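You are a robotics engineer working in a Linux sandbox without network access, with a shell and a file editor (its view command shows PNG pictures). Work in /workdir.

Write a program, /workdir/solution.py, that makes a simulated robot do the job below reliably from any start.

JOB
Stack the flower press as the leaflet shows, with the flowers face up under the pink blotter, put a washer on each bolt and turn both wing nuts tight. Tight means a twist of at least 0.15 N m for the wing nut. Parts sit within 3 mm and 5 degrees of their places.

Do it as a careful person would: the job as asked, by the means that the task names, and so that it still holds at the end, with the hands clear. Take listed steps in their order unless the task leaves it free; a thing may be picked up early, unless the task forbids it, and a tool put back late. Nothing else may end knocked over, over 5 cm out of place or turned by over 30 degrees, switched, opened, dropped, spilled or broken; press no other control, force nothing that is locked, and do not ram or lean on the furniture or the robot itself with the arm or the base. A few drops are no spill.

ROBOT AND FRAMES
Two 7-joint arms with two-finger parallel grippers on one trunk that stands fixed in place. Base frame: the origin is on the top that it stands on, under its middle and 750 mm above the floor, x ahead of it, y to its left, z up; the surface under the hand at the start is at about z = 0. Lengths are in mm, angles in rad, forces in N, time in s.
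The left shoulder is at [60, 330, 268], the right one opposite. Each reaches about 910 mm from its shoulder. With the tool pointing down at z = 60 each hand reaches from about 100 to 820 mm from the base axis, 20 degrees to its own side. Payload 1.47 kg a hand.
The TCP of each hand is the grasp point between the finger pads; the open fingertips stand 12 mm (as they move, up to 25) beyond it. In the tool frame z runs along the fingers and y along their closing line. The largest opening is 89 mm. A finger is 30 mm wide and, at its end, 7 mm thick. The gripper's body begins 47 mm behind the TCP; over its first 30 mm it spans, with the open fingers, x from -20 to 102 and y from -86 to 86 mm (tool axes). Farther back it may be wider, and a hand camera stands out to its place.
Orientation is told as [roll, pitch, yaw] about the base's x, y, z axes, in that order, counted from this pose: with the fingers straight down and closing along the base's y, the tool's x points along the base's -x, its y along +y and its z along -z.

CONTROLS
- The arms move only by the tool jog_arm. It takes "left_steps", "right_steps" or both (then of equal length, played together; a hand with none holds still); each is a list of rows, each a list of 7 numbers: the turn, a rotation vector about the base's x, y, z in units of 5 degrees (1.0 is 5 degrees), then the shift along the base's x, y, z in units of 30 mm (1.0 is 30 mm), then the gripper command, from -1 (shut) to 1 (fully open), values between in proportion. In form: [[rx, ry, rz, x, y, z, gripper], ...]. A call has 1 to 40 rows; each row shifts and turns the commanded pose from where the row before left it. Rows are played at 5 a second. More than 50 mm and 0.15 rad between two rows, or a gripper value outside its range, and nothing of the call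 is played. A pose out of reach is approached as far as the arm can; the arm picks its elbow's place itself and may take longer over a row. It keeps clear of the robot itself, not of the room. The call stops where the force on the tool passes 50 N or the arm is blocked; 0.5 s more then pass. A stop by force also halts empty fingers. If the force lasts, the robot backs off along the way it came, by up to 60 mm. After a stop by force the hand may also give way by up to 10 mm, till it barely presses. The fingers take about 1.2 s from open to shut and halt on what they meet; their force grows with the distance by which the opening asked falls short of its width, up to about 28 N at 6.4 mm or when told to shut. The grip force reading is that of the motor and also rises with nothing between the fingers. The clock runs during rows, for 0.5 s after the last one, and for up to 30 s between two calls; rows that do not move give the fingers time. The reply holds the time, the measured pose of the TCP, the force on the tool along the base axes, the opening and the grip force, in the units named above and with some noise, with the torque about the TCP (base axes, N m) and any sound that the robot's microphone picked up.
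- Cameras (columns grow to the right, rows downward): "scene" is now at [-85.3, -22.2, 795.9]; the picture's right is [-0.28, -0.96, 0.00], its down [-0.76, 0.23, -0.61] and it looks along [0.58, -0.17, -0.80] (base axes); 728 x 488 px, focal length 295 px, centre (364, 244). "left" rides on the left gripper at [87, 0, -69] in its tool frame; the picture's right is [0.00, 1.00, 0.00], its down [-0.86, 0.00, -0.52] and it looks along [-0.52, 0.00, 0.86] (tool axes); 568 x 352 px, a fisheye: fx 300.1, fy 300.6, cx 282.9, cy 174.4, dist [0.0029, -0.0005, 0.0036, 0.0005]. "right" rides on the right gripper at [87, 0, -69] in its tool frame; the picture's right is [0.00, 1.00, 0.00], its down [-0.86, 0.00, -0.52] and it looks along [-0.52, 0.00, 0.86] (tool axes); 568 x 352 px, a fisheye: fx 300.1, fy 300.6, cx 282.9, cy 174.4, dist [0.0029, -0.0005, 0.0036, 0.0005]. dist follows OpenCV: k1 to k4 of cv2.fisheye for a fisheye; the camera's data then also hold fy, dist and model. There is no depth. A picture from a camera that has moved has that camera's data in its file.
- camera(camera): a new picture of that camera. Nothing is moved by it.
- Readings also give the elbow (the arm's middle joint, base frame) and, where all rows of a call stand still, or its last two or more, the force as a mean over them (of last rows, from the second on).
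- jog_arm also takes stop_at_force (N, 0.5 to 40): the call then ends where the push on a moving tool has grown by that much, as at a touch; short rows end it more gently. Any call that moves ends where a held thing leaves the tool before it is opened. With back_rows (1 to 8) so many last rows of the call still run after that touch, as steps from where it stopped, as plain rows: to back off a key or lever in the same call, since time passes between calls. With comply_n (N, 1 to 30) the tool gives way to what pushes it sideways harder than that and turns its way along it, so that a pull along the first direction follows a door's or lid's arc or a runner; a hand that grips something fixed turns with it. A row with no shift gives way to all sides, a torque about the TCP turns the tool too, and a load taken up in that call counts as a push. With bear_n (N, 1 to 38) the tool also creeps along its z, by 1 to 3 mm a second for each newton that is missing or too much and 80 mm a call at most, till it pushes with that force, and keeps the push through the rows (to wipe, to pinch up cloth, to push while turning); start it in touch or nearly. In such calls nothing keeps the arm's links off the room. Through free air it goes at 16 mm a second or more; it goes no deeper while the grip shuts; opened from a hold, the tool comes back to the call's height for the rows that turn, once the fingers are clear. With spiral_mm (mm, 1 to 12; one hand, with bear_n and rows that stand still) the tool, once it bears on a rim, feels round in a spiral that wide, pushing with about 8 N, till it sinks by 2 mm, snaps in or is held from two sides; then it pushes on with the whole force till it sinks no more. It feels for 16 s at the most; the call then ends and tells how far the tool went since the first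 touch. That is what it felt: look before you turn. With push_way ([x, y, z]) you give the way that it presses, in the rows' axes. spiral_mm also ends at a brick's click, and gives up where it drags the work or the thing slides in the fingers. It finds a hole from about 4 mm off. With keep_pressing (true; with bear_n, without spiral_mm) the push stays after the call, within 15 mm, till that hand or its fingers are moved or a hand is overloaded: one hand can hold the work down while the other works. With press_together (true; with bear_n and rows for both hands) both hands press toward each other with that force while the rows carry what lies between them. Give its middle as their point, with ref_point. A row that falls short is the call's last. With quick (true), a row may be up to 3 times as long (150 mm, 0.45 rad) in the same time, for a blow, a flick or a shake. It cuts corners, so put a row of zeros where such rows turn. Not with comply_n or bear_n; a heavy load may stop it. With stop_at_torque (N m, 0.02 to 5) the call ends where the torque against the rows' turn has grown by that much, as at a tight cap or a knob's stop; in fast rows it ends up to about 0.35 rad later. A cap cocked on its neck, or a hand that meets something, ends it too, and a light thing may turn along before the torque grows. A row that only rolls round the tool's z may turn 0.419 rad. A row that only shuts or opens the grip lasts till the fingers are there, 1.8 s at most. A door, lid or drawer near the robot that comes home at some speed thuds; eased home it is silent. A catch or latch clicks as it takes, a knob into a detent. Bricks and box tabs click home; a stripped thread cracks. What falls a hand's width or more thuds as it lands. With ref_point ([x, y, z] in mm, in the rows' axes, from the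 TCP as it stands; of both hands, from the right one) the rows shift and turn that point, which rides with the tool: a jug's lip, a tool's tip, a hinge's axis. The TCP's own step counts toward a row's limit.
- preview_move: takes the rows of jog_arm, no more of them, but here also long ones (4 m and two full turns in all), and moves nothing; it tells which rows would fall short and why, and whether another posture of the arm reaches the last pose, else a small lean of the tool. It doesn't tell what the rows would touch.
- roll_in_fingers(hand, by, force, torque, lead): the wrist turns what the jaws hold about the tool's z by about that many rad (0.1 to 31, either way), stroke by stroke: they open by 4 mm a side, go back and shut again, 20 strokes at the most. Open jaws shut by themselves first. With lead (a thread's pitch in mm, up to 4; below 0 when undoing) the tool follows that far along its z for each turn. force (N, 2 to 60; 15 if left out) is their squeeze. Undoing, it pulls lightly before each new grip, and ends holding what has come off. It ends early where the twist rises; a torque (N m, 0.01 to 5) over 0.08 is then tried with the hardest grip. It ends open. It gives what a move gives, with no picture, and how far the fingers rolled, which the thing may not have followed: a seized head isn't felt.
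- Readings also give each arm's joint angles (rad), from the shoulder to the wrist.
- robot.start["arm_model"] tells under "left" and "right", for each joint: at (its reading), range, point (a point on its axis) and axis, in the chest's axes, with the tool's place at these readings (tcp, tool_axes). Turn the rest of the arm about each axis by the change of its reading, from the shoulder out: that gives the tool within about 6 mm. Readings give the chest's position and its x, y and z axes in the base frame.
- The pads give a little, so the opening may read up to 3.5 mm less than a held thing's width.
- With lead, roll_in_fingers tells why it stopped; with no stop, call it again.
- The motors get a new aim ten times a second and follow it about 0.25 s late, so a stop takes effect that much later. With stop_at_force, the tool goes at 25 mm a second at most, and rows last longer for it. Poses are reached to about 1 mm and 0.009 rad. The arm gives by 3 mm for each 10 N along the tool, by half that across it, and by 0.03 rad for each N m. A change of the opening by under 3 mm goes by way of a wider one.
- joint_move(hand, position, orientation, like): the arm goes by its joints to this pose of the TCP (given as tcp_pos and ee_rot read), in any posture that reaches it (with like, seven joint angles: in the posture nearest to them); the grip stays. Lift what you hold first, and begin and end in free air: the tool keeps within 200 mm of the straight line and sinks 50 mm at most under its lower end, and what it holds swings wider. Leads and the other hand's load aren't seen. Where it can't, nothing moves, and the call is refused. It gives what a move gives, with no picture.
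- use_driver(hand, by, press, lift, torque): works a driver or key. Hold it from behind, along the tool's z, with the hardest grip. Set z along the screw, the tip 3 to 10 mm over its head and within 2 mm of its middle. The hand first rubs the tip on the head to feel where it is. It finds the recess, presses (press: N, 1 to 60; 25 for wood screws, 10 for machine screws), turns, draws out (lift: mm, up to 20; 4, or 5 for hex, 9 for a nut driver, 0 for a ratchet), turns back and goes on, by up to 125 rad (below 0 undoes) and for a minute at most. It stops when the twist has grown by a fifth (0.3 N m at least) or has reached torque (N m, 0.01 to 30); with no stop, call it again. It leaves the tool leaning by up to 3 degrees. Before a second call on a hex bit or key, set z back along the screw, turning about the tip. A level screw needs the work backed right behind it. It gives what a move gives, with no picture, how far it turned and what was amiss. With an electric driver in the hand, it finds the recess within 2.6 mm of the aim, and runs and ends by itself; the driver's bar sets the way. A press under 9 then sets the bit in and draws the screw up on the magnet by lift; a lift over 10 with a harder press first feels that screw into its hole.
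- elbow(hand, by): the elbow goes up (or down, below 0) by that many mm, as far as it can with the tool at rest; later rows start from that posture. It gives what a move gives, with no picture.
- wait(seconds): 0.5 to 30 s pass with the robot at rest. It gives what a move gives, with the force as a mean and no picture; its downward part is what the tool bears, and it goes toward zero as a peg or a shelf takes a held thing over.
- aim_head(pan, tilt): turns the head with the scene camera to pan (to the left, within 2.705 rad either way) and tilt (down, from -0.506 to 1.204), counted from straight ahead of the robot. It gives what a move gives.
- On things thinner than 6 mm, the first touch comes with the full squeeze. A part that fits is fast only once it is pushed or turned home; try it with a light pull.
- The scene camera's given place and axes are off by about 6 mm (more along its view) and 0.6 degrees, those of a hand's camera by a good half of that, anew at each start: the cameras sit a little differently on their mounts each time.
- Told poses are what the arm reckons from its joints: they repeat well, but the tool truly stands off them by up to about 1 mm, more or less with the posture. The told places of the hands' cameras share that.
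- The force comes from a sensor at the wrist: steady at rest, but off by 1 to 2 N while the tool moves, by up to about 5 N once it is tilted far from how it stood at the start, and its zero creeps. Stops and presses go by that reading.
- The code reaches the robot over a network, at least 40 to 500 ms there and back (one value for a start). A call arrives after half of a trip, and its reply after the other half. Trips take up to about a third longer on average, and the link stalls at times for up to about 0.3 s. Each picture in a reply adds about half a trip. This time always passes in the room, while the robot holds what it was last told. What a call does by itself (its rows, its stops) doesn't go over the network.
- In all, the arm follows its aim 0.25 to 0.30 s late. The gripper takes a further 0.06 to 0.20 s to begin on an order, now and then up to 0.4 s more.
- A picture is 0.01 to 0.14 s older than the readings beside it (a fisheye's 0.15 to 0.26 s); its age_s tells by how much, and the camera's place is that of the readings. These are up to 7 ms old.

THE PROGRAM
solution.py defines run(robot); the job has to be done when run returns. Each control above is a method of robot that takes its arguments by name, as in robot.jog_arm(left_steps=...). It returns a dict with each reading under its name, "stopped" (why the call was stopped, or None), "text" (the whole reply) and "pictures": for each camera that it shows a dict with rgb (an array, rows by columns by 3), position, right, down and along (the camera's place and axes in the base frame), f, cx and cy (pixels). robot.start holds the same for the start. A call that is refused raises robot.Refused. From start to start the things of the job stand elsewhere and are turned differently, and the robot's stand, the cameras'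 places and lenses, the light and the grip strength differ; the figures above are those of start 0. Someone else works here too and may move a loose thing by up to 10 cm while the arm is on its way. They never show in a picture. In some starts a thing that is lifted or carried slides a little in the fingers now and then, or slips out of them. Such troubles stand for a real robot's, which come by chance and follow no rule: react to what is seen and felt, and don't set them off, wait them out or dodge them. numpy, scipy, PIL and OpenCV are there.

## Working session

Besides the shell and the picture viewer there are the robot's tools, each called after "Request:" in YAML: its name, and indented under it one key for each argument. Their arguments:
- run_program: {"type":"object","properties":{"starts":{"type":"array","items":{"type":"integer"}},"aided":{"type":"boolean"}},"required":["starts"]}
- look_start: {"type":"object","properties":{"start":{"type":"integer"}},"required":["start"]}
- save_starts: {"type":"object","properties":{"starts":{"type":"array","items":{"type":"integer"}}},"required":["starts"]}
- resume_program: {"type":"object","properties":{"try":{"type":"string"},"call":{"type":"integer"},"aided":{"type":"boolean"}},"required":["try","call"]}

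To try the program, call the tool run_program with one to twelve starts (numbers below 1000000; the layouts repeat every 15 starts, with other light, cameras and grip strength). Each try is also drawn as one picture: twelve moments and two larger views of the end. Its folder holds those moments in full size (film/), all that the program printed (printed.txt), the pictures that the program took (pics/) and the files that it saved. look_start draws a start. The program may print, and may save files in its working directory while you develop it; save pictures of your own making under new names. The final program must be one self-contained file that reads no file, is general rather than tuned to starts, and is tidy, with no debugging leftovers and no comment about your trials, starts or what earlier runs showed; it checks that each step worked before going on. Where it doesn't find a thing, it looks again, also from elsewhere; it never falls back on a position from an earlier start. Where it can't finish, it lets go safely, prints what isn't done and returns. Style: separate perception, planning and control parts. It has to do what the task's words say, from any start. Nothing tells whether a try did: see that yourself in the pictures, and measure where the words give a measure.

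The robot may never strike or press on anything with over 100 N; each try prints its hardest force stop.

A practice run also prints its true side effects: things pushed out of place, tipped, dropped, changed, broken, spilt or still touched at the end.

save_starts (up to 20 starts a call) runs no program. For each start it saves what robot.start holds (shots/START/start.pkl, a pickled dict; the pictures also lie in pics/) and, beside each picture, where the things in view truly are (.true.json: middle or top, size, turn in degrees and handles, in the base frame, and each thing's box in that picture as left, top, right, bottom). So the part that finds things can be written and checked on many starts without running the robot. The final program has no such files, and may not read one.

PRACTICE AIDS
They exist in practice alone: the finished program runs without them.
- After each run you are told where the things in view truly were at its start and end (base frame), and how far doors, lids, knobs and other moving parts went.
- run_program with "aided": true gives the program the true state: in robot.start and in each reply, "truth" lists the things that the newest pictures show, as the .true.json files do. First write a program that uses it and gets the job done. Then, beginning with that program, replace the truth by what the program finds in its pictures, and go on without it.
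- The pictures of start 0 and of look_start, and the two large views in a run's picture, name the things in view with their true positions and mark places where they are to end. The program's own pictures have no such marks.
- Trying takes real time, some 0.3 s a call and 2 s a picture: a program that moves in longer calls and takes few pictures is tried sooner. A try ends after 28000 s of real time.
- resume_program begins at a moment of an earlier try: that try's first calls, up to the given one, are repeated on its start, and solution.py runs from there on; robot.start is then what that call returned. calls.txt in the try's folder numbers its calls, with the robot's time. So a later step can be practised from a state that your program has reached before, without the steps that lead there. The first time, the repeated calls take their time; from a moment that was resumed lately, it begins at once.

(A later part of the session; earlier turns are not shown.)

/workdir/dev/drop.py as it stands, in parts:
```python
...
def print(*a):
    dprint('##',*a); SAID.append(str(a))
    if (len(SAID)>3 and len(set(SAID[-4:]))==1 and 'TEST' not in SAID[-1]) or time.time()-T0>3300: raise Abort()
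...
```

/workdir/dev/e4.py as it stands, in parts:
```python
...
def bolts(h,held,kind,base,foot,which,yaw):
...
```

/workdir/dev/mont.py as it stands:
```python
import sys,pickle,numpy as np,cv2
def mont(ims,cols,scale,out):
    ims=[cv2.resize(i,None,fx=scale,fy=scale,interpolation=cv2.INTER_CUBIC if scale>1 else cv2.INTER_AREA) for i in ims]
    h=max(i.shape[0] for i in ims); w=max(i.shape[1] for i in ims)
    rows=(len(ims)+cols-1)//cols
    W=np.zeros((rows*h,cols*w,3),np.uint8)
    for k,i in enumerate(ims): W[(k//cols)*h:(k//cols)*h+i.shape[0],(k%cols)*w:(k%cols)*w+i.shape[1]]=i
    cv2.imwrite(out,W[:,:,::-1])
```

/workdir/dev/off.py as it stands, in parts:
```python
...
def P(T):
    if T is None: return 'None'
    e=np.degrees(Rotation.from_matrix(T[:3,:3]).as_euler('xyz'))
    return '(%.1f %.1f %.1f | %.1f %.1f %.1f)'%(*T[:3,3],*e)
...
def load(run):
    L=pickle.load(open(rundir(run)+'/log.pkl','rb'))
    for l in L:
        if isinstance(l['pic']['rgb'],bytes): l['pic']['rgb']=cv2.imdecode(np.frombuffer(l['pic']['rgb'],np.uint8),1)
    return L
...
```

```bash
cd /workdir && cat dev/devlib.py && cat dev/post.py && cat dev/sum.py && cat dev/arm.py && python dev/post.py 020_
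```

```text
# ---------------- development only ----------------
import pickle, time, sys, traceback, builtins
LOG=[]; OUT=open('out.txt','w'); T0=time.time()
def dprint(*a): builtins.print(*a,file=OUT,flush=True)
def print(*a): dprint('##',*a); builtins.print(*a)
def P(T):
    if T is None: return 'None'
    e=np.degrees(Rotation.from_matrix(T[:3,:3]).as_euler('xyz'))
    return '(%.1f %.1f %.1f | %.1f %.1f %.1f)'%(*T[:3,3],*e)
def callers(n=4):
    f=sys._getframe(2); names=[]
    while f and len(names)<n:
        if not f.f_code.co_name.startswith(('_d','<','move')): names.append(f.f_code.co_name)
        f=f.f_back
    return names
_look=Hand.look
def _dlook(self,*a):
    v=_look(self,*a); v.index=len(LOG)
    LOG.append(dict(pic=self.reply['pictures'][self.name],hand=self.name,mount=self.mount.copy(),pose=self.pose,opening=self.opening,truth=self.reply.get('truth'),who=callers(),t=self.reply['time_s'],load=self.load and (self.load.kind,self.load.pose.copy())))
    dprint(f'   pic {v.index} {self.name} {LOG[-1]["who"][:2]}')
    return v
Hand.look=_dlook
_play=Hand._play
NCALL=[0]
def _dplay(self,stations,**o):
    try: return _play(self,stations,**o)
    finally:
        r=self.reply
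        extra=[l[:120] for l in r['text'].split('\n') if 'joints allow' not in l and not l.startswith(('left_','right_','time_s','chest','head','stopped'))]
        dprint('   . %.0f %s n%d %s w%.1f/%.1f F%s Tz%.2f J1 %.0f ey %.0f %s %s %s %s'%(r['time_s'],self.name[0],len(stations),P(self.pose),self.opening,self.asked_opening,np.round(r[self.name+'_ft_force'],1).tolist(),self.twist,np.degrees(r[self.name+'_joint angles'][0]),r[self.name+'_elbow'][1],callers(2),o or '',(r['stopped'] or '')[:90],extra or ''))
Hand._play=_dplay
def show(x):
    if isinstance(x,Press): return 'PRESS %s L%d w%s n%s s%.2f'%(P(x.pose),x.layers,sorted(x.washers),sorted(x.nuts),x.score)
    if isinstance(x,Part): return '%s %s s%.2f'%(x.kind,P(x.pose),x.score)
    if isinstance(x,Scene): return 'mat %s leaf %s\n      '%(P(x.mat),P(x.leaflet))+'\n      '.join(show(p) for p in [x.press]+x.parts)
    if isinstance(x,Grasp): return 'grasp %s w%.0f o%.0f g%d sq%d'%(P(x.pose),x.width,x.opening,x.on_ground,x.square)
    if isinstance(x,np.ndarray) and x.shape==(4,4): return P(x)
    if isinstance(x,(list,tuple)): return '['+', '.join(show(y) for y in x[:3])+']'
    if isinstance(x,float): return '%.2f'%x
    return str(x)
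CALLS=[]
def trace(name):
    f=globals()[name]
    def _dg(*a,**k):
        t=time.process_time()
        import copy
        CALLS.append((name,[[v.index for v in x] if isinstance(x,list) and x and isinstance(x[0],View) else x.index if isinstance(x,View) else dump(x) for x in a]))
        r=f(*a,**k); dprint(' >',name,'#%d'%(len(CALLS)-1),show(r),'cpu %.1f'%(time.process_time()-t)); return r
    globals()[name]=_dg
def dump(x):
    if isinstance(x,Part): return ('Part',type(x).__name__,{k:(v.copy() if isinstance(v,np.ndarray) else v) for k,v in vars(x).items()})
    if isinstance(x,Scene): return ('Scene',x.mat,x.leaflet,dump(x.press),[dump(p) for p in x.parts])
    if isinstance(x,(np.ndarray,int,float,str,tuple)) or x is None: return x
    return None
for _n in 'read_scene fit_part fit_held fit_bolts read_press fit_seated_nut calibrate_mount plan_grasps plan_pushes plan_put_downs'.split(): trace(_n)
_attempt=Job.attempt
def _dattempt(self,name,action):
    dprint('=====',name,'t',max(h.reply['time_s'] for h in self.hands.values()),'real %.0f'%(time.time()-T0))
    return _attempt(self,name,action)
Job.attempt=_dattempt
def save_log():
    for l in LOG:
        if not isinstance(l['pic']['rgb'],bytes): l['pic']={**l['pic'],'rgb':cv2.imencode('.png',np.asarray(l['pic']['rgb']))[1].tobytes()}
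    pickle.dump(LOG,open('log.pkl','wb')); pickle.dump(CALLS,open('calls.pkl','wb'))
_run=run
def run(robot):
    try: _run(robot)
    except Exception: dprint(traceback.format_exc()); raise
    finally: save_log(); dprint('real %.0f'%(time.time()-T0))
exec(open('/workdir/dev/off.py').read())
import re
rows={'l':[],'r':[]}
for d in sorted(sum([glob.glob(f'/workdir/runs/{r}*') for r in sys.argv[1:]],[])):
    txt=open(d+'/out.txt').read(); m=re.search(r'leaf \(([-\d.]+) ([-\d.]+)',txt)
    for g in re.finditer(r"\n   \. \d+ ([lr]) n\d+ \(([^)]*)\).* J1 ([-\d]+) ey ([-\d]+) \['(\w+)'(.*)",txt):
        v=[float(x) for x in g[2].replace('|','').split()]; T=frame(*v[:3],*np.radians(v[3:])); s=1 if g[1]=='l' else -1
        w=carry(T,(0,0,247)); o=w[:2]-SHOULDER*(1,s)
        rows[g[1]].append((int(g[3]),int(g[4]),round(np.linalg.norm(o)),round(np.degrees(np.arctan2(o[1],o[0]))),round(w[2]),round(np.degrees(tilt_of(T))),d.split('/')[-1],float(m[2]),g[5],'leant' in g[6]))
for h,key in (('r',lambda r:r[0]),('r',lambda r:-r[2]),('l',lambda r:-r[2]),('l',lambda r:-r[0])):
    seen=set(); print(h,'J1 ey stretch azim wristz tilt')
    for r in sorted(rows[h],key=key):
        if r[6] not in seen and len(seen)<7: seen.add(r[6]); print('  ',r)
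import sys,glob,re
short=[('TEST.*','D'),('the fingers had no room.*','room'),('a finger met.*','met'),('the fingers missed.*','miss'),('.* has moved.*','moved'),('.*not where it was seen.*','gone'),('no .* is to be seen.*','unseen'),('.*slipped out.*','SLIP'),('.*left the tool.*','SLIP'),('.*does not sit square.*','unsq'),('.*shifted in the.*','shift'),('it is not on the bolt.*','noton'),('the bolts are not.*','bolts'),('it does not lie flat.*','notflat')]
for d in sorted(sum([glob.glob(f'/workdir/runs/{r}*') for r in sys.argv[1:]],[])):
    out='';last=None
    txt=open(d+'/out.txt').read()
    for l in txt.split('\n'):
        if l.startswith('====='): step=re.sub(r' t [\d.]+ real.*','',l[6:]).replace('the ','').replace('starting ','')
        w=None
        if l.startswith(' > plan_put_downs') and 'base' not in step: w='p'
        if l.startswith('##'):
            w=l[3:].split(': ',1)[-1] if l.startswith('## Trouble') else '['+l[3:60]+']'
            for a,b in short:
                if l.startswith('## Trouble') and re.fullmatch(a,w): w=b; break
            w=w[:70]
        if w:
            if step!=last: out+=f' |{step}:'; last=step
            out+=' '+w
    print(d.split('/')[-1],out,'Traceback'*('Traceback' in txt),re.findall(r'^real \d+',txt,re.M))
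exec(open('/workdir/dev/off.py').read())
ST=pickle.load(open('/workdir/shots/0/start.pkl','rb'))
class Arm:
    def __init__(s,name,q=None):
        m=ST['arm_model'][name]; s.side=1 if name=='left' else -1
        s.at=np.array(m['at']); s.p=np.array(m['point'])+[0,0,268]; s.a=unit(np.array(m['axis'])); s.T0=frame(*(np.array(m['tcp'])+[0,0,268])); s.rng=np.array(m['range']); s.q=s.at.copy() if q is None else np.radians(q)
    def fk(s,q):
        T=np.eye(4); ps=[];ax=[]
        for i in range(7):
            ps.append(carry(T,s.p[i])); ax.append(T[:3,:3]@s.a[i])
            R=np.eye(4); R[:3,:3]=cv2.Rodrigues(s.a[i]*(q[i]-s.at[i]))[0]; R[:3,3]=s.p[i]-R[:3,:3]@s.p[i]; T=T@R
        return T@s.T0,np.array(ps),np.array(ax)
    def step(s,G):
        for _ in range(4):
            T,ps,ax=s.fk(s.q); J=np.vstack([np.cross(ax,T[:3,3]-ps).T/1000,ax.T])
            e=np.r_[(G[:3,3]-T[:3,3])/1000,Rotation.from_matrix(G[:3,:3]@T[:3,:3].T).as_rotvec()]
            s.q=s.q+J.T@np.linalg.solve(J@J.T+1e-5*np.eye(6),e)
    def co(s,p):
        r=Rotation.from_matrix(p[:3,:3]).as_euler('xyz'); m=middle_yaw(s.side,p); return np.r_[p[:3,3],r[:2],m+wrap(r[2]-m)]
    def move(s,G,a=None):
        a=s.co(s.fk(s.q)[0]) if a is None else a; b=s.co(G); out=[]
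        for t in np.linspace(0,1,30)[1:]: s.step(frame(*(a+(b-a)*t))); out.append(np.r_[np.degrees(s.q),s.fk(s.q)[1][3]])
        return np.array(out)
def eye_at(x,y,z,pitch,yaw): return frame(x,y,z,pitch=np.radians(pitch),yaw=yaw)@frame(87,0,-69)
R=np.radians
if __name__=='__main__':
    A=Arm('left',[76,-45,-48,124,-32,90,-143]); a=np.array([412,297,319,0,0,0.])
    for i,p in enumerate((frame(520,330,240,yaw=R(180)),eye_at(500,290,320,25,np.pi),frame(364,300,100,yaw=R(270)),frame(364,300,100,yaw=R(180)),frame(364,300,100,yaw=R(90)),frame(270,345,100,yaw=R(90)),frame(270,345,100,yaw=R(180)),frame(270,345,100,yaw=R(270)),frame(430,160,100,yaw=R(90)),frame(430,160,70,pitch=R(60),yaw=R(90)),frame(520,330,240,yaw=R(180)))):
        print(i,np.round(A.move(p,a if i==0 else None)[-1]).astype(int).tolist())
r J1 ey stretch azim wristz tilt
   (-5, -329, 393, 0, 229, 58, '020_start86', -29.9, 'travel', False)
   (14, -273, 521, 37, 352, 1, '020_start77', -32.0, 'travel', False)
   (15, -301, 439, 25, 350, 0, '020_start81', -10.0, 'travel', False)
   (18, -386, 272, 0, 412, 22, '020_start75', 56.0, 'views_from_above', False)
   (18, -386, 272, 0, 412, 22, '020_start76', 2.0, 'views_from_above', False)
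   (18, -386, 271, 0, 413, 22, '020_start78', 48.0, 'views_from_above', False)
   (18, -386, 271, 0, 413, 22, '020_start79', 10.0, 'views_from_above', False)
r J1 ey stretch azim wristz tilt
   (31, -196, 666, 31, 271, 30, '020_start78', 48.0, 'pick_up', False)
   (35, -185, 653, 30, 256, 38, '020_start81', -10.0, 'put_down', False)
   (40, -190, 612, 44, 340, 0, '020_start85', 20.0, 'travel', False)
   (40, -205, 582, 45, 346, 0, '020_start83', 8.0, 'travel', False)
   (42, -210, 578, 39, 359, 0, '020_start86', -29.9, 'travel', False)
   (44, -211, 571, 40, 359, 0, '020_start77', -32.0, 'travel', False)
   (50, -194, 569, 45, 340, 0, '020_start76', 2.0, 'travel', False)
l J1 ey stretch azim wristz tilt
   (12, 274, 670, -13, 274, 27, '020_start77', -32.0, 'pick_up', False)
   (57, 115, 656, -58, 273, 30, '020_start81', -10.0, 'settle', False)
   (62, 123, 653, -56, 349, 0, '020_start89', -46.0, 'travel', False)
   (41, 190, 635, -34, 360, 0, '020_start78', 48.0, 'travel', False)
   (39, 205, 607, -34, 359, 0, '020_start86', -29.9, 'travel', False)
   (18, 263, 602, -19, 297, 7, '020_start79', 10.0, 'settle', False)
   (43, 212, 571, -38, 359, 0, '020_start83', 8.0, 'travel', False)
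l J1 ey stretch azim wristz tilt
   (72, 154, 583, -55, 351, 0, '020_start78', 48.0, 'travel', False)
   (71, 213, 517, -51, 376, 0, '020_start89', -46.0, 'lift', False)
   (67, 197, 548, -50, 387, 0, '020_start80', -8.0, 'travel', False)
   (67, 248, 488, -38, 386, 0, '020_start85', 20.0, 'travel', False)
   (67, 209, 514, -48, 350, 0, '020_start86', -29.9, 'travel', False)
   (66, 159, 587, -54, 351, 0, '020_start77', -32.0, 'travel', False)
   (66, 255, 479, -41, 386, 0, '020_start83', 8.0, 'travel', False)
```

```bash
cd /workdir && python dev/sum.py 020_start78; head -c 5000 runs/020_start78/out.txt
```

```text
020_start78  |layer 4, spacer: D |left washer: D D D |right washer: D |left nut: D D miss [Letting go: the right hand was stopped in row 3 (right ha] p p |right nut: D miss p D |last look: [The press is stacked and tight.]  ['real 2491']
===== calibrating the left camera t 0.0 real 0
   . 10 r n5 (435.6 -270.0 233.1 | -0.2 21.8 -179.9) w0.0/0.0 F[0.1, -0.2, 0.0] Tz0.01 J1 24 ey -390 ['views_from_above', 'survey']   
   pic 0 right ['views_from_above', 'survey']
   . 13 r n8 (435.1 -69.8 232.9 | -0.2 21.8 -179.9) w0.0/0.0 F[0.2, -0.2, 0.0] Tz0.01 J1 30 ey -333 ['views_from_above', 'survey']   
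   pic 1 right ['views_from_above', 'survey']
   . 18 l n5 (434.9 270.1 234.0 | -0.3 22.0 180.0) w0.0/0.0 F[-0.2, -0.3, 0.0] Tz0.01 J1 23 ey 387 ['views_from_above', 'survey']   
   pic 2 left ['views_from_above', 'survey']
   . 21 l n8 (434.5 69.4 233.8 | -0.2 22.0 180.0) w0.0/0.0 F[-0.1, -0.3, -0.3] Tz0.02 J1 28 ey 331 ['views_from_above', 'survey']   
   pic 3 left ['views_from_above', 'survey']
 > read_scene #0 mat (451.7 -35.3 0.0 | -0.0 0.0 0.0) leaf (270.7 48.0 0.0 | 0.0 -27.0 0.0)
      PRESS (374.3 -68.4 9.7 | -0.8 -0.2 151.9) L0 w[] n[] s1.00
      spacer (364.9 -229.7 17.3 | 0.2 0.6 90.5) s0.78
      pink blotter (449.3 157.0 12.1 | -0.6 -0.1 89.9) s0.77
      flower blotter (364.8 160.9 18.7 | 1.3 -0.5 89.9) s0.76
      nut (357.0 41.2 6.3 | 0.0 18.0 -90.0) s0.74
      spacer (537.6 -230.1 17.6 | 0.9 -0.4 90.1) s0.72
      top (451.2 -230.2 17.5 | 1.6 -0.9 90.0) s0.72
      washer (518.5 11.2 10.5 | -4.4 0.6 -0.0) s0.63
      washer (518.2 -88.4 11.2 | -0.2 -2.0 0.0) s0.61
      nut (599.3 18.6 2.3 | 15.7 -8.9 103.8) s0.49 cpu 7.6
   . 34 l n5 (435.9 270.3 233.7 | -0.1 21.9 179.6) w0.0/0.0 F[0.1, -0.4, -0.2] Tz0.02 J1 24 ey 388 ['views_from_above', 'calibrate']   
   pic 4 left ['views_from_above', 'calibrate']
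   . 37 l n8 (435.2 69.7 233.7 | 0.0 21.9 179.6) w0.0/0.0 F[-0.1, -0.3, -0.3] Tz0.01 J1 29 ey 332 ['views_from_above', 'calibrate']   
   pic 5 left ['views_from_above', 'calibrate']
   . 43 l n18 (449.1 157.2 149.8 | 0.1 0.0 89.8) w0.0/0.0 F[-0.1, -0.3, -0.1] Tz0.01 J1 36 ey 316 ['travel', 'calibrate']   
   pic 6 left ['calibrate', 'attempt']
   . 47 l n7 (394.9 157.8 94.4 | 0.1 0.0 89.9) w0.0/0.0 F[-0.1, -0.1, 0.0] Tz0.01 J1 37 ey 320 ['travel', 'calibrate']   
   pic 7 left ['calibrate', 'attempt']
   . 50 l n8 (504.5 157.2 94.8 | 0.1 0.0 89.9) w0.0/0.0 F[-0.2, -0.1, -0.1] Tz0.00 J1 37 ey 272 ['travel', 'calibrate']   
   pic 8 left ['calibrate', 'attempt']
   . 55 l n16 (430.7 156.9 92.0 | 0.2 0.1 179.8) w0.0/0.0 F[-0.1, -0.2, -0.1] Tz0.01 J1 45 ey 303 ['travel', 'calibrate']   
   pic 9 left ['calibrate', 'attempt']
   . 60 l n16 (450.7 157.1 91.6 | 0.1 -0.1 -90.4) w0.0/0.0 F[-0.3, -0.1, -0.2] Tz0.01 J1 44 ey 292 ['travel', 'calibrate']   
   pic 10 left ['calibrate', 'attempt']
 > calibrate_mount #1 [(0.8 -0.1 -4.3 | -0.0 0.3 -0.3), (449.8 155.3 16.0 | 0.0 0.0 90.1), 0.15] cpu 0.0
===== calibrating the right camera t 60.1 real 95
   . 63 l n5 (450.8 157.3 210.3 | 0.2 -0.1 -90.4) w0.0/0.0 F[0.0, -0.2, -0.3] Tz0.01 J1 43 ey 335 ['lift', 'park']   
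   . 69 r n5 (434.3 -271.3 233.5 | 0.0 21.9 179.9) w0.0/0.0 F[0.0, -0.1, 0.1] Tz0.00 J1 23 ey -387 ['views_from_above', 'calibrate']   
   pic 11 right ['views_from_above', 'calibrate']
   . 72 r n8 (434.5 -70.8 233.5 | 0.0 21.9 179.9) w0.0/0.0 F[0.0, 0.2, -0.1] Tz-0.02 J1 28 ey -332 ['views_from_above', 'calibrate']   
   pic 12 right ['views_from_above', 'calibrate']
   . 78 r n18 (536.8 -231.0 149.3 | 0.0 0.1 -90.1) w0.0/0.0 F[0.0, 0.0, -0.4] Tz0.01 J1 26 ey -300 ['travel', 'calibrate']   
   pic 13 right ['calibrate', 'attempt']
   . 82 r n7 (591.7 -230.4 94.9 | 0.0 0.1 -90.1) w0.0/0.0 F[0.0, 0.0, -0.3] Tz0.01 J1 26 ey -271 ['travel', 'calibrate']   
   pic 14 right ['calibrate', 'attempt']
   . 85 r n8 (481.5 -231.2 95.0 | 0.0 0.1 -90.1) w0.0/0.0 F[0.1, -0.1, -0.2] Tz0.00 J1 30 ey -304 ['travel', 'calibrate']   
   pic 15 right ['calibrate', 'attempt']
   . 90 r n16 (516.9 -230.9 91.7 | -0.2 -0.0 -179.9) w0.0/0.0 F[-0.1, 0.0, -0.2] Tz0.00 J1 38 ey -282 ['travel', 'calibrate']   
   pic 16 right ['calibrate', 'attempt']
   . 95 r n16 (536.9 -231.4 91.2 | -0.2 -0.1 90.0) w0.0/0.0 F[-0.1, -0.3, -0.3] Tz0.01 J1 46 ey -259 ['travel', 'calibrate']   
   pic 17 right ['calibrate', 'attempt']
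 > calibrate_mount #2 [(1.9 1.4 2.6 | 0.1 0.4 0.0), (536.3 -234.2 16.0 | 0.0 0.0 90.1), 0.14] cpu 0.0
===== placing the base t 94.9 real 132
   . 98 r n5 (537.1 -231.4 210.0 | -0.3 -0.1 90.1) w0.0/0.0 F[0.1, 0.1, -0.1] Tz0.01 J1 48 ey -301 ['lift', 'park']   
   . 102 r n5 (436.2 -269.4 233.3 | 0.0 22.0 179.8) w0.0/0.0 F[-0.2, 0.5, -0.1] Tz-0.03 J1 24 ey -388 ['views_from_above', 'survey']   
   pic 18 right ['views_from_above', 'survey']
   . 106 r n8 (435.3 -69.7 232.8 | 0.0 22.0 179.7) w0.0/0.0 F[-0.1, 0.2, -0.5] Tz-0.02 J1 29 ey -331 ['views_from_above', 'survey']   
   pic 19 right ['views_from_above', 'survey']
   . 111 l n5 (435.2 269.4 233.2 | -0.2 22.1 179.9) w0.0/0.0 F[-0.1, -0.4, -0.4] Tz0.03 J1 23 ey 388 ['views_from_above', 'survey']   
   pic 20 left ['views_from_above', 'survey']
   . 114 l n8 (434.7 69.4 232.9 | -0.1 22.1 179.9) w0.0/0.0 F[-0.4, -0.2, -0.2] Tz0.01 J1 29 ey 331 ['views
```

```bash
cd /workdir && grep -n "=====\|##\|J1 \(6[5-9]\|7[0-9]\)\|leaf \|> fit_part" runs/020_start78/out.txt | sed -n '/starting the left nut/,$p' | cut -c1-190 | head -60; python - <<'E'
import glob,re
seen={}
for d in sorted(glob.glob('/workdir/runs/0[12]*')):
    try: t=open(d+'/out.txt').read()
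    except: continue
    m=re.search(r'mat \(([-\d.]+) ([-\d.]+)[^)]*\) leaf \(([-\d.]+) ([-\d.]+)',t)
    s=int(d.split('start')[1])
    if m: seen.setdefault(s%15,[]).append(tuple(round(float(x)) for x in m.groups()))
for k in sorted(seen): print(k,seen[k][-3:])
E
```

```text
615:===== starting the left nut t 944.2 real 1658
620: > fit_part #115 nut (356.8 32.5 8.0 | 0.0 0.0 96.0) s0.92 cpu 0.9
637:## Trouble with starting the left nut: TEST the nut was let fall.
657: > read_scene #122 mat (449.9 -40.3 -0.0 | -0.0 -0.0 0.1) leaf (270.9 34.0 0.0 | 0.0 -27.0 0.0)
665: > fit_part #123 nut (438.7 -19.8 47.5 | -0.0 -0.0 162.7) s0.88 cpu 1.2
679:## Trouble with starting the left nut: TEST the nut was let fall.
699: > read_scene #130 mat (449.9 -40.2 -0.0 | -0.0 -0.0 0.1) leaf (272.9 36.0 0.0 | 0.0 -27.0 0.0)
707: > fit_part #131 nut (477.1 -10.9 14.1 | 83.9 -18.2 97.8) s0.77 cpu 1.1
718:## Trouble with starting the left nut: the fingers missed the nut.
720:## Letting go: the right hand was stopped in row 3 (right hand): the held thing left the tool; the commanded pose is now the measured one.
739: > read_scene #137 mat (449.9 -40.4 -0.0 | -0.0 -0.0 0.1) leaf (270.9 34.0 0.0 | 0.0 -27.0 0.0)
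747: > fit_part #138 nut (480.7 -10.3 18.3 | 119.8 -0.2 90.9) s0.82 cpu 0.9
773: > fit_part #143 nut (500.3 59.8 18.4 | 118.3 0.7 153.1) s0.82 cpu 1.0
799: > fit_part #148 nut (496.4 60.2 8.8 | -0.0 0.0 -121.9) s0.90 cpu 1.1
835:===== starting the right nut t 1325.4 real 2133
841: > fit_part #159 nut (604.9 15.4 -0.4 | -0.0 -0.0 -68.1) s0.91 cpu 1.3
853:   . 1356 l n12 (444.4 -158.9 103.8 | -0.2 -0.3 -104.5) w32.1/26.0 F[-0.4, -0.3, -0.4] Tz0.00 J1 67 ey 135 ['travel', 'sight_bolts']   
856:   . 1359 l n6 (395.8 -146.4 103.6 | -0.2 -0.3 -104.0) w32.1/26.0 F[-0.4, -0.2, -0.4] Tz0.01 J1 72 ey 154 ['travel', 'sight_bolts']   
860:   . 1361 l n1 (408.0 -132.9 102.8 | -0.1 -0.3 -104.0) w32.1/26.0 F[-0.4, -0.4, -0.4] Tz0.00 J1 70 ey 158 ['thread', 'start_nut']   
862:   . 1362 l n2 (432.3 -105.6 100.3 | -0.7 -0.5 -104.0) w36.7/37.1 F[-0.4, -0.4, -0.3] Tz0.00 J1 67 ey 165 ['thread', 'start_nut']   
863:## Trouble with starting the right nut: TEST the nut was let fall.
864:   . 1364 l n2 (432.5 -105.5 100.1 | -0.7 -0.4 -104.0) w48.9/48.7 F[-0.3, -0.1, -0.4] Tz0.00 J1 67 ey 165 ['set_opening', 'release']   
865:   . 1365 l n3 (432.1 -104.9 131.6 | -0.6 -0.4 -104.0) w48.9/48.7 F[-0.3, -0.3, -0.4] Tz-0.01 J1 67 ey 175 ['lift', 'let_go']   
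866:   . 1367 l n4 (432.4 -105.6 211.3 | -0.5 -0.5 -104.0) w48.9/48.7 F[-0.3, -0.1, -0.2] Tz0.00 J1 67 ey 195 ['lift', 'park']   
883: > read_scene #169 mat (450.0 -40.5 -0.0 | -0.0 -0.0 0.1) leaf (282.5 30.0 0.0 | 0.0 -27.0 -3.0)
890: > fit_part #170 nut (401.8 -162.6 15.1 | 92.8 16.8 173.0) s0.77 cpu 1.2
902:## Trouble with starting the right nut: the fingers missed the nut.
921: > read_scene #176 mat (449.9 -40.3 -0.0 | -0.0 0.0 0.1) leaf (280.4 28.0 0.0 | 0.0 -27.0 -3.0)
928: > fit_part #177 nut (398.4 -163.3 14.9 | 92.1 17.0 172.4) s0.77 cpu 1.1
954: > fit_part #182 nut (401.1 -235.3 7.8 | 0.0 0.0 -29.4) s0.89 cpu 1.3
977:## Trouble with starting the right nut: TEST the nut was let fall.
997: > read_scene #192 mat (449.9 -40.4 -0.0 | -0.0 -0.0 0.1) leaf (280.4 28.0 0.0 | 0.0 -27.0 -3.0)
999:===== the last look t 1593.2 real 2463
1008:## The press is stacked and tight.
0 [(454, 30, 273, 66), (458, 24, 266, 72), (452, 28, 270, 56)]
1 [(454, 62, 270, -16), (452, 56, 277, -10), (450, 58, 271, 2)]
2 [(472, -41, 280, -30), (471, -37, 282, -14), (464, -40, 285, -32)]
3 [(450, -38, 273, 36), (448, -35, 270, 38), (452, -35, 271, 48)]
4 [(449, -87, 302, 22), (448, -87, 298, 14), (453, -91, 298, 10)]
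5 [(452, -38, 275, -6), (452, -39, 280, 2), (446, -41, 269, -8)]
6 [(452, -37, 267, -8), (451, -36, 270, 6), (455, -38, 274, -10)]
7 [(454, -39, 270, -38), (450, -42, 270, -38), (448, -39, 264, -30)]
8 [(461, 68, 285, 8), (460, 71, 281, 22), (458, 70, 282, 8)]
9 [(453, 62, 281, -24)]
10 [(471, 91, 269, 18), (472, 86, 263, 22), (471, 85, 270, 20)]
11 [(470, -63, 277, -34), (469, -60, 278, -30)]
12 [(467, 102, 272, 0), (472, 103, 275, 8)]
13 [(458, 7, 270, -10), (453, 15, 272, -12), (456, 12, 273, -4)]
14 [(450, -92, 299, -44), (458, -95, 300, -46)]
```

```bash
cd /workdir && cat dev/thr.py; cat dev/off.py; python dev/thr.py 016_ 018_ 019_ 020_ | tail -30
```

```text
import sys,glob,re,collections
S=collections.defaultdict(list)
for d in sorted(sum([glob.glob(f'/workdir/runs/{r}*') for r in sys.argv[1:]],[])):
    n=0
    for l in open(d+'/out.txt'):
        if l.startswith('====='): kind='nut' if 'nut' in l else 'washer' if 'washer' in l else 'plate'; n=0
        if "['advance', 'thread']" in l: n+=1; last=l
        if n and ("'lay_on_stack']" in l and 'thread' not in l or "['turn_about', 'start_nut']" in l): S[kind].append(n); n=0
        if n and l.startswith('##'):
            if 'does not go' in l: S[kind].append(99)
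            n=0
for k,v in S.items(): print(k,sorted(collections.Counter(v).items()))
import sys,glob,pickle
sys.path.insert(0,'/workdir/dev')
for f in sorted(glob.glob('/workdir/src/*.py')): exec(compile(open(f).read(),f,'exec'))
from mont import mont
def P(T):
    if T is None: return 'None'
    e=np.degrees(Rotation.from_matrix(T[:3,:3]).as_euler('xyz'))
    return '(%.1f %.1f %.1f | %.1f %.1f %.1f)'%(*T[:3,3],*e)
def rundir(run): return sorted(glob.glob(f'/workdir/runs/{run}*'),key=len)[0]
def load(run):
    L=pickle.load(open(rundir(run)+'/log.pkl','rb'))
    for l in L:
        if isinstance(l['pic']['rgb'],bytes): l['pic']['rgb']=cv2.imdecode(np.frombuffer(l['pic']['rgb'],np.uint8),1)
    return L
def undump(x):
    if isinstance(x,tuple) and len(x) and isinstance(x[0],str):
        if x[0]=='Part': return globals()[x[1]](**x[2])
        if x[0]=='Scene': return Scene(x[1],x[2],undump(x[3]),[undump(p) for p in x[4]])
    return x
def calls(run): return [(n,[undump(x) for x in a]) for n,a in pickle.load(open(rundir(run)+'/calls.pkl','rb'))]
def show(x):
    if isinstance(x,Press): return 'PRESS %s L%d w%s n%s s%.2f'%(P(x.pose),x.layers,sorted(x.washers),sorted(x.nuts),x.score)
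    if isinstance(x,Part): return '%s %s s%.2f'%(x.kind,P(x.pose),x.score)
    if isinstance(x,Scene): return 'mat %s leaf %s\n      '%(P(x.mat),P(x.leaflet))+'\n      '.join(show(p) for p in [x.press]+x.parts)
    if isinstance(x,Grasp): return 'grasp %s w%.0f o%.0f g%d sq%d'%(P(x.pose),x.width,x.opening,x.on_ground,x.square)
    if isinstance(x,np.ndarray) and x.shape==(4,4): return P(x)
    if isinstance(x,(list,tuple)): return '['+', '.join(show(y) for y in x)+']'
    if isinstance(x,float): return '%.2f'%x
    return str(x)
def view_of(l,mount=None):
    v=View(l['pic'],l['mount'] if mount is None else mount); v.hide(l['pose'],finger_boxes(l['opening']),margin=4); v.clear[-22:]=0; v.rgb=l['pic']['rgb']; return v
def draw(v,fit=None,s=3,mask=False,crop=None):
    im=cv2.resize(v.rgb,None,fx=s,fy=s,interpolation=cv2.INTER_CUBIC)
    if mask:
        c,_=cv2.findContours(cv2.resize(v.clear,None,fx=s,fy=s,interpolation=cv2.INTER_NEAREST),cv2.RETR_LIST,cv2.CHAIN_APPROX_NONE); cv2.drawContours(im,c,-1,(0,255,255),1)
    for f in (fit if isinstance(fit,list) else [fit] if fit else []):
        for m in f.matches:
            if m.view is not v: continue
            for p,q in zip(m.pixels,v.project(carry(f.pose,m.points))):
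                cv2.circle(im,tuple(np.round((p+.5)*s-.5).astype(int).tolist()),1,(255,0,0),-1); cv2.circle(im,tuple(np.round((q+.5)*s-.5).astype(int).tolist()),1,(0,0,255),-1)
    if crop is not None:
        x,y,r=[int(a*s) for a in crop]; im=cv2.copyMakeBorder(im,r,r,r,r,cv2.BORDER_CONSTANT)[max(y,0):max(y,0)+2*r,max(x,0):max(x,0)+2*r]
    return im
plate [(1, 183), (2, 7), (4, 1)]
washer [(1, 57), (2, 4), (4, 2)]
nut [(1, 32), (2, 8), (5, 4), (99, 1)]
```

```bash
cd /workdir && cat > dev/thr2.py <<'E'
exec(open('/workdir/dev/off.py').read())
import re
# truth offset nut-bolt at the last look before lowering, in hand frame
rows=[]
for d in sorted(sum([glob.glob(f'/workdir/runs/{r}*') for r in sys.argv[1:]],[])):
    run=d.split('/')[-1]
    try: L=load(run)
    except Exception as e: continue
    for i,l in enumerate(L):
        if l['who'][0]=='thread' and l['load'] and l['load'][0] in('nut',) and l['truth']:
            print(run,i,l['truth'] if not rows else '',P(l['pose']),P(l['load'][1])); rows.append(1)
E
python dev/thr2.py 016_ | cut -c1-2500 | head -8
```

```text
016_start10 111 [{'name': 'flower press base', 'centre': [462.0, 83.0, 35.0], 'size': [150.0, 52.0, 54.0], 'yaw': -88.0, 'tilt': 0, 'foot_top_z': [8.0, 62.0]}, {'name': 'corrugated spacer', 'centre': [462.0, 83.0, 36.0], 'size': [148.0, 50.0, 4.0], 'yaw': 92.0, 'tilt': 0, 'foot_top_z': [34.0, 38.0]}, {'name': 'flower blotter', 'centre': [462.0, 84.0, 28.0], 'size': [148.0, 50.0, 4.0], 'yaw': 92.0, 'tilt': 0, 'foot_top_z': [26.0, 30.0]}, {'name': 'plain blotter', 'centre': [462.0, 83.0, 32.0], 'size': [148.0, 50.0, 4.0], 'yaw': 92.0, 'tilt': 0, 'foot_top_z': [30.0, 34.0]}, {'name': 'corrugated spacer', 'centre': [462.0, 83.0, 24.0], 'size': [148.0, 50.0, 4.0], 'yaw': 92.0, 'tilt': 0, 'foot_top_z': [22.0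, 26.0]}, {'name': 'flower press top', 'centre': [462.0, 83.0, 42.0], 'size': [150.0, 52.0, 9.0], 'yaw': 92.0, 'tilt': 0, 'foot_top_z': [38.0, 47.0]}, {'name': 'thick washer', 'centre': [465.0, 21.0, 49.0], 'size': [18.0, 18.0, 4.0], 'yaw': 146.0, 'tilt': 0, 'foot_top_z': [47.0, 51.0]}, {'name': 'thick washer', 'centre': [460.0, 145.0, 49.0], 'size': [18.0, 18.0, 4.0], 'yaw': 69.0, 'tilt': 0, 'foot_top_z': [47.0, 51.0]}, {'name': 'wing nut', 'centre': [459.0, 144.0, 73.0], 'size': [32.0, 12.0, 17.0], 'yaw': 10.0, 'tilt': 1, 'foot_top_z': [64.0, 82.0]}, {'name': 'wing nut', 'centre': [306.0, 44.0, 9.0], 'size': [32.0, 12.0, 17.0], 'yaw': 73.0, 'tilt': 0, 'foot_top_z': [0.0, 17.0]}, {'name': 'pressing board', 'centre': [468.0, 84.0, 9.0], 'size': [570.0, 250.0, 18.0], 'yaw': 92.0, 'tilt': 0, 'foot_top_z': [0.0, 18.0]}, {'name': 'press leaflet', 'centre': [173.0, 23.0, 133.0], 'size': [420.0, 193.0, 265.0], 'yaw': 92.0, 'tilt': 0, 'foot_top_z': [0.0, 265.0]}] (459.3 143.4 92.0 | 0.2 -0.1 -79.9) (-1.3 -0.5 -26.7 | 0.1 0.2 91.4)
016_start10 114  (459.4 143.1 91.9 | 0.2 -0.1 -79.9) (-1.1 -0.4 -26.6 | 0.1 0.2 91.5)
016_start10 123  (464.5 18.9 92.2 | 0.1 0.1 -92.5) (-0.4 0.0 -27.1 | 0.1 -0.1 -89.5)
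016_start13 104  (396.4 73.6 93.3 | 0.2 -0.1 -92.5) (1.7 0.2 -28.2 | 0.1 0.2 89.9)
016_start2 113  (453.1 16.8 92.8 | 0.2 0.0 -12.6) (-5.7 0.5 -28.1 | 0.0 -0.2 -90.1)
016_start2 114  (453.2 16.6 93.1 | 0.2 0.0 -14.7) (-6.0 -0.1 -27.8 | -0.0 -0.2 -88.8)
016_start2 135  (443.8 -103.7 92.6 | -0.4 -0.7 -103.5) (-0.2 -0.3 -27.7 | 0.3 -0.1 90.1)
016_start4 141  (381.4 -28.4 91.1 | 0.6 -0.4 -11.9) (-0.4 -0.5 -26.7 | -0.3 -0.2 -90.3)
```

```bash
cd /workdir && cat > dev/thr2.py <<'E'
import sys,glob,re
for d in sorted(sum([glob.glob(f'/workdir/runs/{r}*') for r in sys.argv[1:]],[])):
    cur=[];kind=None;held=None;bolts=None
    for l in open(d+'/out.txt'):
        if l.startswith('====='): kind='nut' if 'nut' in l else None; cur=[]
        if not kind: continue
        if l.startswith(' > fit_held'): held=re.search(r'\(.*\) s[\d.]+',l); held=held and held[0]
        if l.startswith(' > fit_bolts'): bolts=re.search(r'\(.*\)',l); bolts=bolts and bolts[0]
        if "['advance', 'thread']" in l: cur.append((l.split("['adv")[0][5:].split(' J1')[0],held,bolts))
        if cur and ("['turn_about', 'start_nut']" in l or l.startswith('##')):
            if len(cur)>1:
                print(d.split('/')[-1], l[:50].strip() if l.startswith('##') else '')
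                for c in cur: print('    ',*c)
            cur=[]
E
python dev/thr2.py 016_ 018_ 019_ 020_ | cut -c1-200
```

```text
016_start10 
     537 l n13 (459.2 143.1 89.1 | 0.2 0.0 -79.9) w32.0/26.0 F[-0.7, 0.7, -0.2] Tz0.00 (458.7 144.2 65.5 | 0.0 0.0 12.9) s0.90 (460.8 82.6 8.0 | 0.0 0.0 91.8)
     547 l n13 (459.0 143.4 84.5 | 0.3 -0.1 -79.9) w32.0/26.0 F[-0.5, 0.0, -0.2] Tz0.01 (458.6 143.8 65.3 | 0.0 0.0 13.1) s0.87 (460.6 82.5 8.0 | 0.0 0.0 91.8)
016_start4 
     973 r n13 (379.0 -154.7 89.6 | 1.0 0.0 -25.3) w32.1/26.0 F[-0.1, 0.3, 0.6] Tz0.00 (379.0 -155.1 64.0 | -0.0 0.0 -115.8) s0.92 (379.5 -92.6 8.0 | -0.0 0.0 89.7)
     989 r n13 (379.1 -154.7 85.5 | 0.1 0.1 -26.1) w32.1/26.0 F[0.0, 0.4, 0.8] Tz0.01 (378.9 -155.1 65.1 | -0.0 0.0 -114.9) s0.92 (379.4 -93.0 8.0 | -0.0 -0.0 89.7)
018_start45 
     950 l n13 (423.2 86.7 88.8 | -0.3 -0.5 -88.8) w31.6/26.0 F[0.0, -0.1, -0.3] Tz0.01 (424.1 88.4 65.5 | -0.0 -0.0 -177.7) s0.91 (423.8 26.0 8.0 | -0.0 -0.0 89.8)
     959 l n13 (423.9 86.4 89.6 | 0.1 -1.0 -88.4) w31.6/26.0 F[0.0, -0.3, 0.4] Tz0.00 (424.1 88.3 65.4 | -0.0 -0.0 -177.7) s0.91 (423.9 26.1 8.0 | -0.0 -0.0 89.8)
     970 l n13 (423.7 86.1 89.2 | 0.1 0.2 -88.2) w31.6/26.0 F[0.0, 0.3, -0.1] Tz0.00 (424.4 88.6 64.0 | -0.0 -0.0 -177.9) s0.91 (423.9 26.1 8.0 | -0.0 0.0 89.8)
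     978 l n13 (422.8 86.2 89.6 | 0.1 0.1 -88.6) w31.6/26.0 F[0.5, -0.2, -0.1] Tz0.01 (422.7 88.3 64.5 | -0.0 -0.0 -178.5) s0.92 (423.9 26.1 8.0 | -0.0 0.0 89.8)
     988 l n13 (423.0 87.4 84.9 | 0.2 0.1 -88.6) w31.6/26.0 F[0.2, -0.7, 0.1] Tz0.02 (423.8 89.6 65.2 | -0.0 -0.0 -178.7) s0.93 (423.8 26.3 8.0 | -0.0 -0.0 89.8)
018_start46 
     843 l n13 (421.1 120.8 88.7 | 0.1 0.0 -84.7) w31.6/26.0 F[-0.1, -0.3, -0.6] Tz0.00 (421.2 122.4 65.5 | 0.0 0.0 3.9) s0.89 (421.4 60.5 8.0 | 0.0 -0.0 89.7)
     854 l n13 (421.8 121.4 84.3 | 0.0 0.0 -85.2) w31.6/26.0 F[0.4, -0.6, -0.9] Tz0.01 (421.5 123.2 65.5 | 0.0 0.0 3.3) s0.87 (421.2 60.4 8.0 | -0.0 0.0 89.7)
018_start46 
     912 l n13 (413.0 -3.1 89.4 | -0.2 -0.3 -97.7) w31.6/26.0 F[0.4, -1.3, -1.1] Tz-0.01 (413.3 -1.6 65.0 | -0.0 -0.0 171.3) s0.89 (418.1 61.3 8.0 | 0.0 -0.0 86.0)
     925 l n13 (413.7 -1.3 84.1 | 0.2 -0.1 -98.1) w31.6/26.0 F[0.7, -0.9, -0.6] Tz-0.01 (414.5 0.6 64.9 | -0.0 -0.0 170.0) s0.91 (418.2 61.4 8.0 | -0.0 0.0 86.0)
018_start47 
     1103 r n13 (437.5 16.8 88.9 | -0.1 -0.1 -11.9) w32.0/26.0 F[-0.8, -0.2, -0.4] Tz0.00 (432.8 17.9 65.1 | -0.0 0.0 -103.3) s0.92 (436.9 -44.4 8.0 | 0.0 0.0 93.8)
     1116 r n13 (437.4 16.7 84.8 | -0.2 -0.1 -11.9) w32.0/26.0 F[-0.5, 0.3, 0.0] Tz0.01 (433.3 17.5 65.2 | -0.0 0.0 -103.3) s0.95 (437.2 -44.4 8.0 | 0.0 0.0 93.8)
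018_start50 
     699 r n13 (419.9 -101.5 89.3 | 0.0 -0.2 -22.5) w31.5/26.0 F[0.8, 0.1, 0.0] Tz0.02 (420.3 -101.5 65.7 | -0.0 0.0 -113.1) s0.93 (420.8 -40.9 8.0 | -0.0 -0.0 90.1)
     710 r n13 (421.0 -103.0 84.6 | 0.2 0.1 -22.9) w31.5/26.0 F[1.3, 0.3, 0.2] Tz0.01 (420.4 -103.1 64.5 | -0.0 0.0 -113.8) s0.93 (420.8 -40.5 8.0 | -0.0 0.0 90.1)
018_start57 
     579 l n13 (409.7 158.7 89.6 | 0.1 0.1 -80.9) w32.0/26.0 F[-0.3, 0.5, 0.1] Tz0.03 (409.7 158.6 65.7 | -0.0 0.0 -171.5) s0.92 (414.6 97.2 8.0 | 0.0 -0.0 94.0)
     589 l n13 (410.2 158.7 89.9 | 0.0 0.2 -81.3) w32.0/26.0 F[-0.5, 0.9, 0.6] Tz0.02 (410.1 158.6 65.3 | -0.0 0.0 -172.1) s0.92 (414.5 96.9 8.0 | -0.0 -0.0 94.0)
     599 l n13 (410.8 159.0 90.3 | 0.0 0.0 -80.9) w32.0/26.0 F[-0.6, 0.6, 0.5] Tz0.02 (411.2 158.8 65.5 | -0.0 0.0 -171.3) s0.90 (414.5 97.0 8.0 | 0.0 -0.0 94.0)
     612 l n13 (408.1 159.3 90.6 | 0.0 0.1 -81.1) w32.0/26.0 F[-0.4, 0.7, 0.0] Tz0.02 (408.3 159.2 65.1 | -0.0 0.0 -172.1) s0.91 (414.6 97.2 8.0 | -0.0 0.0 94.0)
     625 l n13 (409.8 159.8 85.6 | 0.0 0.1 -81.0) w32.0/26.0 F[-0.2, 0.9, 0.3] Tz0.04 (409.6 159.9 64.3 | -0.0 0.0 -171.5) s0.92 (414.6 97.1 8.0 | -0.0 -0.0 94.0)
018_start58 
     717 l n13 (394.6 70.0 89.2 | 0.2 0.0 -92.7) w31.5/26.0 F[0.3, 0.6, 0.8] Tz-0.01 (396.0 69.8 65.6 | 0.0 0.0 -3.5) s0.95 (394.9 8.4 8.0 | 0.0 -0.0 89.3)
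     732 l n13 (394.9 71.3 84.4 | -0.1 -0.4 -92.7) w31.5/26.0 F[0.3, 0.3, 0.7] Tz0.00 (394.8 71.4 65.4 | 0.0 0.0 -3.0) s0.95 (394.8 8.4 8.0 | -0.0 -0.0 89.3)
019_start64 
     1114 l n13 (420.9 -62.5 92.5 | -0.1 0.0 -102.5) w32.0/26.0 F[1.1, 1.3, 0.4] Tz0.01 (420.1 -61.8 64.9 | -0.0 0.0 167.6) s0.91 (420.0 -123.5 8.0 | -0.0 0.0 89.8)
     1125 l n13 (420.5 -62.5 92.4 | -0.1 0.0 -102.5) w32.0/26.0 F[1.1, 1.1, 0.1] Tz0.01 (419.4 -62.5 65.8 | -0.0 0.0 167.0) s0.91 (419.7 -123.6 8.0 | -0.0 0.0 89.8)
     1134 l n13 (421.1 -62.7 92.3 | 0.0 0.0 -102.1) w32.0/26.0 F[0.8, 1.0, 0.4] Tz0.02 (420.6 -61.6 65.4 | -0.0 0.0 169.3) s0.91 (419.8 -123.5 8.0 | -0.0 -0.0 89.8)
     1145 l n13 (418.8 -61.7 93.0 | -0.1 -0.1 -102.6) w32.0/26.0 F[0.7, 0.9, -0.2] Tz0.01 (418.3 -61.2 65.7 | -0.0 0.0 168.4) s0.91 (419.8 -123.4 8.0 | -0.0 0.0 89.8)
     1157 l n13 (420.4 -60.8 87.8 | 0.0 -0.1 -102.6) w32.0/26.0 F[0.6, 1.2, 0.5] Tz0.01 (419.9 -60.0 64.1 | -0.0 0.0 168.7) s0.91 (419.7 -123.5 8.0 | 0.0 0.0 89.8)
019_start73 
     1063 l n13 (396.6 69.7 89.7 | -0.1 0.1 -92.5) w31.7/26.0 F[-0.5, 0.2, 0.4] Tz0.02 (397.3 70.8 64.9 | 0.0 0.0 -1.2) s0.89 (397.4 9.8 8.0 | 0.0 -0.0 90.4)
     1075 l n13 (396.7 70.3 89.0 | 0.0 0.1 -92.0) w31.7/26.0 F[-0.5, 0.0, -0.1] Tz0.02 (397.8 71.9 64.7 | 0.0 0.0 -0.8) s0.90 (397.2 9.7 8.0 | -0.0 -0.0 90.4)
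     1085 l n13 (397.1 70.1 89.5 | 0.0 0.1 -92.5) w31.7/26.0 F[-0.5, 0.0, 0.5] Tz0.02 (397.2 71.3 65.0 | 0.0 -0.0 -1.1) s0.91 (397.2 9.8 8.0 | -0.0 -0.0 90.4)
     1097 l n13 (395.9 70.4 89.5 | 0.0 0.1 -92.5) w31.7/26.0 F[0.3, -0.2, 0.2] Tz0.01 (396.1 71.3 65.2 | 0.0 0.0 -1.4) s0.90 (397.2 9.7 8.0 | -0.0 0.0 90.4)
     1108 l n13 (395.1 71.2 85.0 | 0.1 0.1 -92.5) w31.7/26.0 F[-0.2, -0.1, 0.2] Tz0.03 (396.6 72.8 65.2 | 0.0 0.0 -1.7) s0.91 (397.3 9.8 8.0 | -0.0 0.0 90.4)
019_start74 
     1515 r n13 (374.9 -150.9 91.0 | 0.5 -0.6 -26.7) w32.1/26.0 F[-0.6, -0.2, 0.8] Tz0.00 (381.4 -154.1 65.7 | -0.0 0.0 -116.7) s0.92 (381.3 -92.9 8.0 | 0.0 0.0 90.2)
     1528 r n13 (374.9 -151.9 86.1 | 0.5 0.6 -26.7) w32.1/26.0 F[-0.5, -0.2, 0.6] Tz-0.02 (381.0 -154.4 64.8 | -0.0 0.0 -116.3) s0.92 (381.0 -92.7 8.0 | 0.0 0.0 90.2)
020_start83 ## Trouble with starting the left nut: the nut doe
     865 l n13 (430.0 127.6 89.3 | 0.1 0.0 -83.6) w32.0/26.0 F[-0.4, -0.6, 0.1] Tz0.00 (429.9 128.1 64.3 | 0.0 -0.0 5.3) s0.89 (428.9 66.6 8.0 | -0.0 -0.0 89.3)
     876 l n13 (428.9 127.3 89.1 | 0.1 0.1 -83.6) w32.0/26.0 F[0.2, -0.1, 0.1] Tz0.00 (429.6 128.1 65.4 | 0.0 -0.0 4.9) s0.88 (428.9 66.4 8.0 | -0.0 0.0 89.3)
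     887 l n13 (430.4 127.6 89.3 | 0.0 -0.3 -84.0) w32.0/26.0 F[-0.2, -0.3, 0.5] Tz0.00 (430.7 128.3 65.3 | 0.0 -0.0 4.4) s0.88 (428.8 66.4 8.0 | -0.0 0.0 89.3)
     896 l n13 (429.1 128.3 88.0 | -0.1 -0.6 -83.4) w32.0/26.0 F[0.0, -0.5, -0.3] Tz0.01 (429.0 128.6 65.2 | 0.0 -0.0 5.1) s0.89 (428.9 66.7 8.0 | -0.0 -0.0 89.3)
     905 l n13 (429.7 128.2 88.2 | -0.1 -0.2 -83.8) w32.0/26.0 F[0.0, -0.5, -0.3] Tz-0.01 (429.6 128.9 65.6 | 0.0 -0.0 4.9) s0.90 (428.9 66.3 8.0 | -0.0 0.0 89.3)
     916 l n13 (429.5 127.0 89.0 | -0.1 -0.1 -83.9) w31.6/26.0 F[-0.1, -0.6, 0.1] Tz0.00 (429.9 127.8 65.6 | 0.0 -0.0 4.9) s0.90 (428.8 66.4 8.0 | -0.0 0.0 89.3)
```

```bash
cd /workdir && cat > dev/thr3.py <<'E'
import sys,glob,re,numpy as np
import cv2
num=lambda s:[float(x) for x in re.findall(r'-?\d+\.\d+',s)]
rows=[]
for d in sorted(sum([glob.glob(f'/workdir/runs/{r}*') for r in sys.argv[1:]],[])):
    cur=[];kind=None;held=None;bolts=None;last=None
    for l in open(d+'/out.txt'):
        if l.startswith('====='): kind='nut' if 'nut' in l else 'washer' if 'washer' in l else None; cur=[]
        if not kind: continue
        if l.startswith('   . ') and "'advance'" not in l: last=num(l[l.index('('):l.index(')')])
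        if l.startswith(' > fit_held'): m=re.search(r'\(.*\) s[\d.]+',l); held=m and num(m[0]); at=last
        if l.startswith(' > fit_bolts'): m=re.search(r'\(.*\)',l); bolts=m and num(m[0])
        if "['advance', 'thread']" in l and held and bolts:
            h=num(l[l.index('('):l.index(')')]); a=np.radians(bolts[5]); y=np.radians(h[5])
            o=np.array(held[:2])+np.array(h[:2])-at[:2]
            b=min((np.array(bolts[:2])+e*62*np.array([np.cos(a),np.sin(a)]) for e in (1,-1)),key=lambda b:np.linalg.norm(b-o))
            e=o-b; eh=np.array([[np.cos(y),np.sin(y)],[-np.sin(y),np.cos(y)]])@e
            z=held[2]+h[2]-at[2]
            rows.append((kind,l.split()[2],*eh,z,d))
im=np.full((800,800,3),255,np.uint8)
for i,k in enumerate(('nut','washer')):
  for j,s in enumerate('lr'):
    c=np.array([200+400*j,200+400*i]); cv2.line(im,tuple((c-[190,0]).tolist()),tuple((c+[190,0]).tolist()),(0,0,0)); cv2.line(im,tuple((c-[0,190]).tolist()),tuple((c+[0,190]).tolist()),(0,0,0)); cv2.circle(im,tuple(c.tolist()),90,(150,150,150))
    cv2.putText(im,k+' '+s,tuple((c-[190,170]).tolist()),0,0.6,(0,0,0))
    for r in rows:
        if r[:2]==(k,s): cv2.circle(im,tuple((c+np.array([r[2],-r[3]])*90).astype(int).tolist()),4,(0,160,0) if r[4]<59.3 else (0,0,255),-1)
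cv2.imwrite('/tmp/thr.png',im)
E
python dev/thr3.py 016_ 018_ 019_ 020_ 
```

```text
(no output)
```

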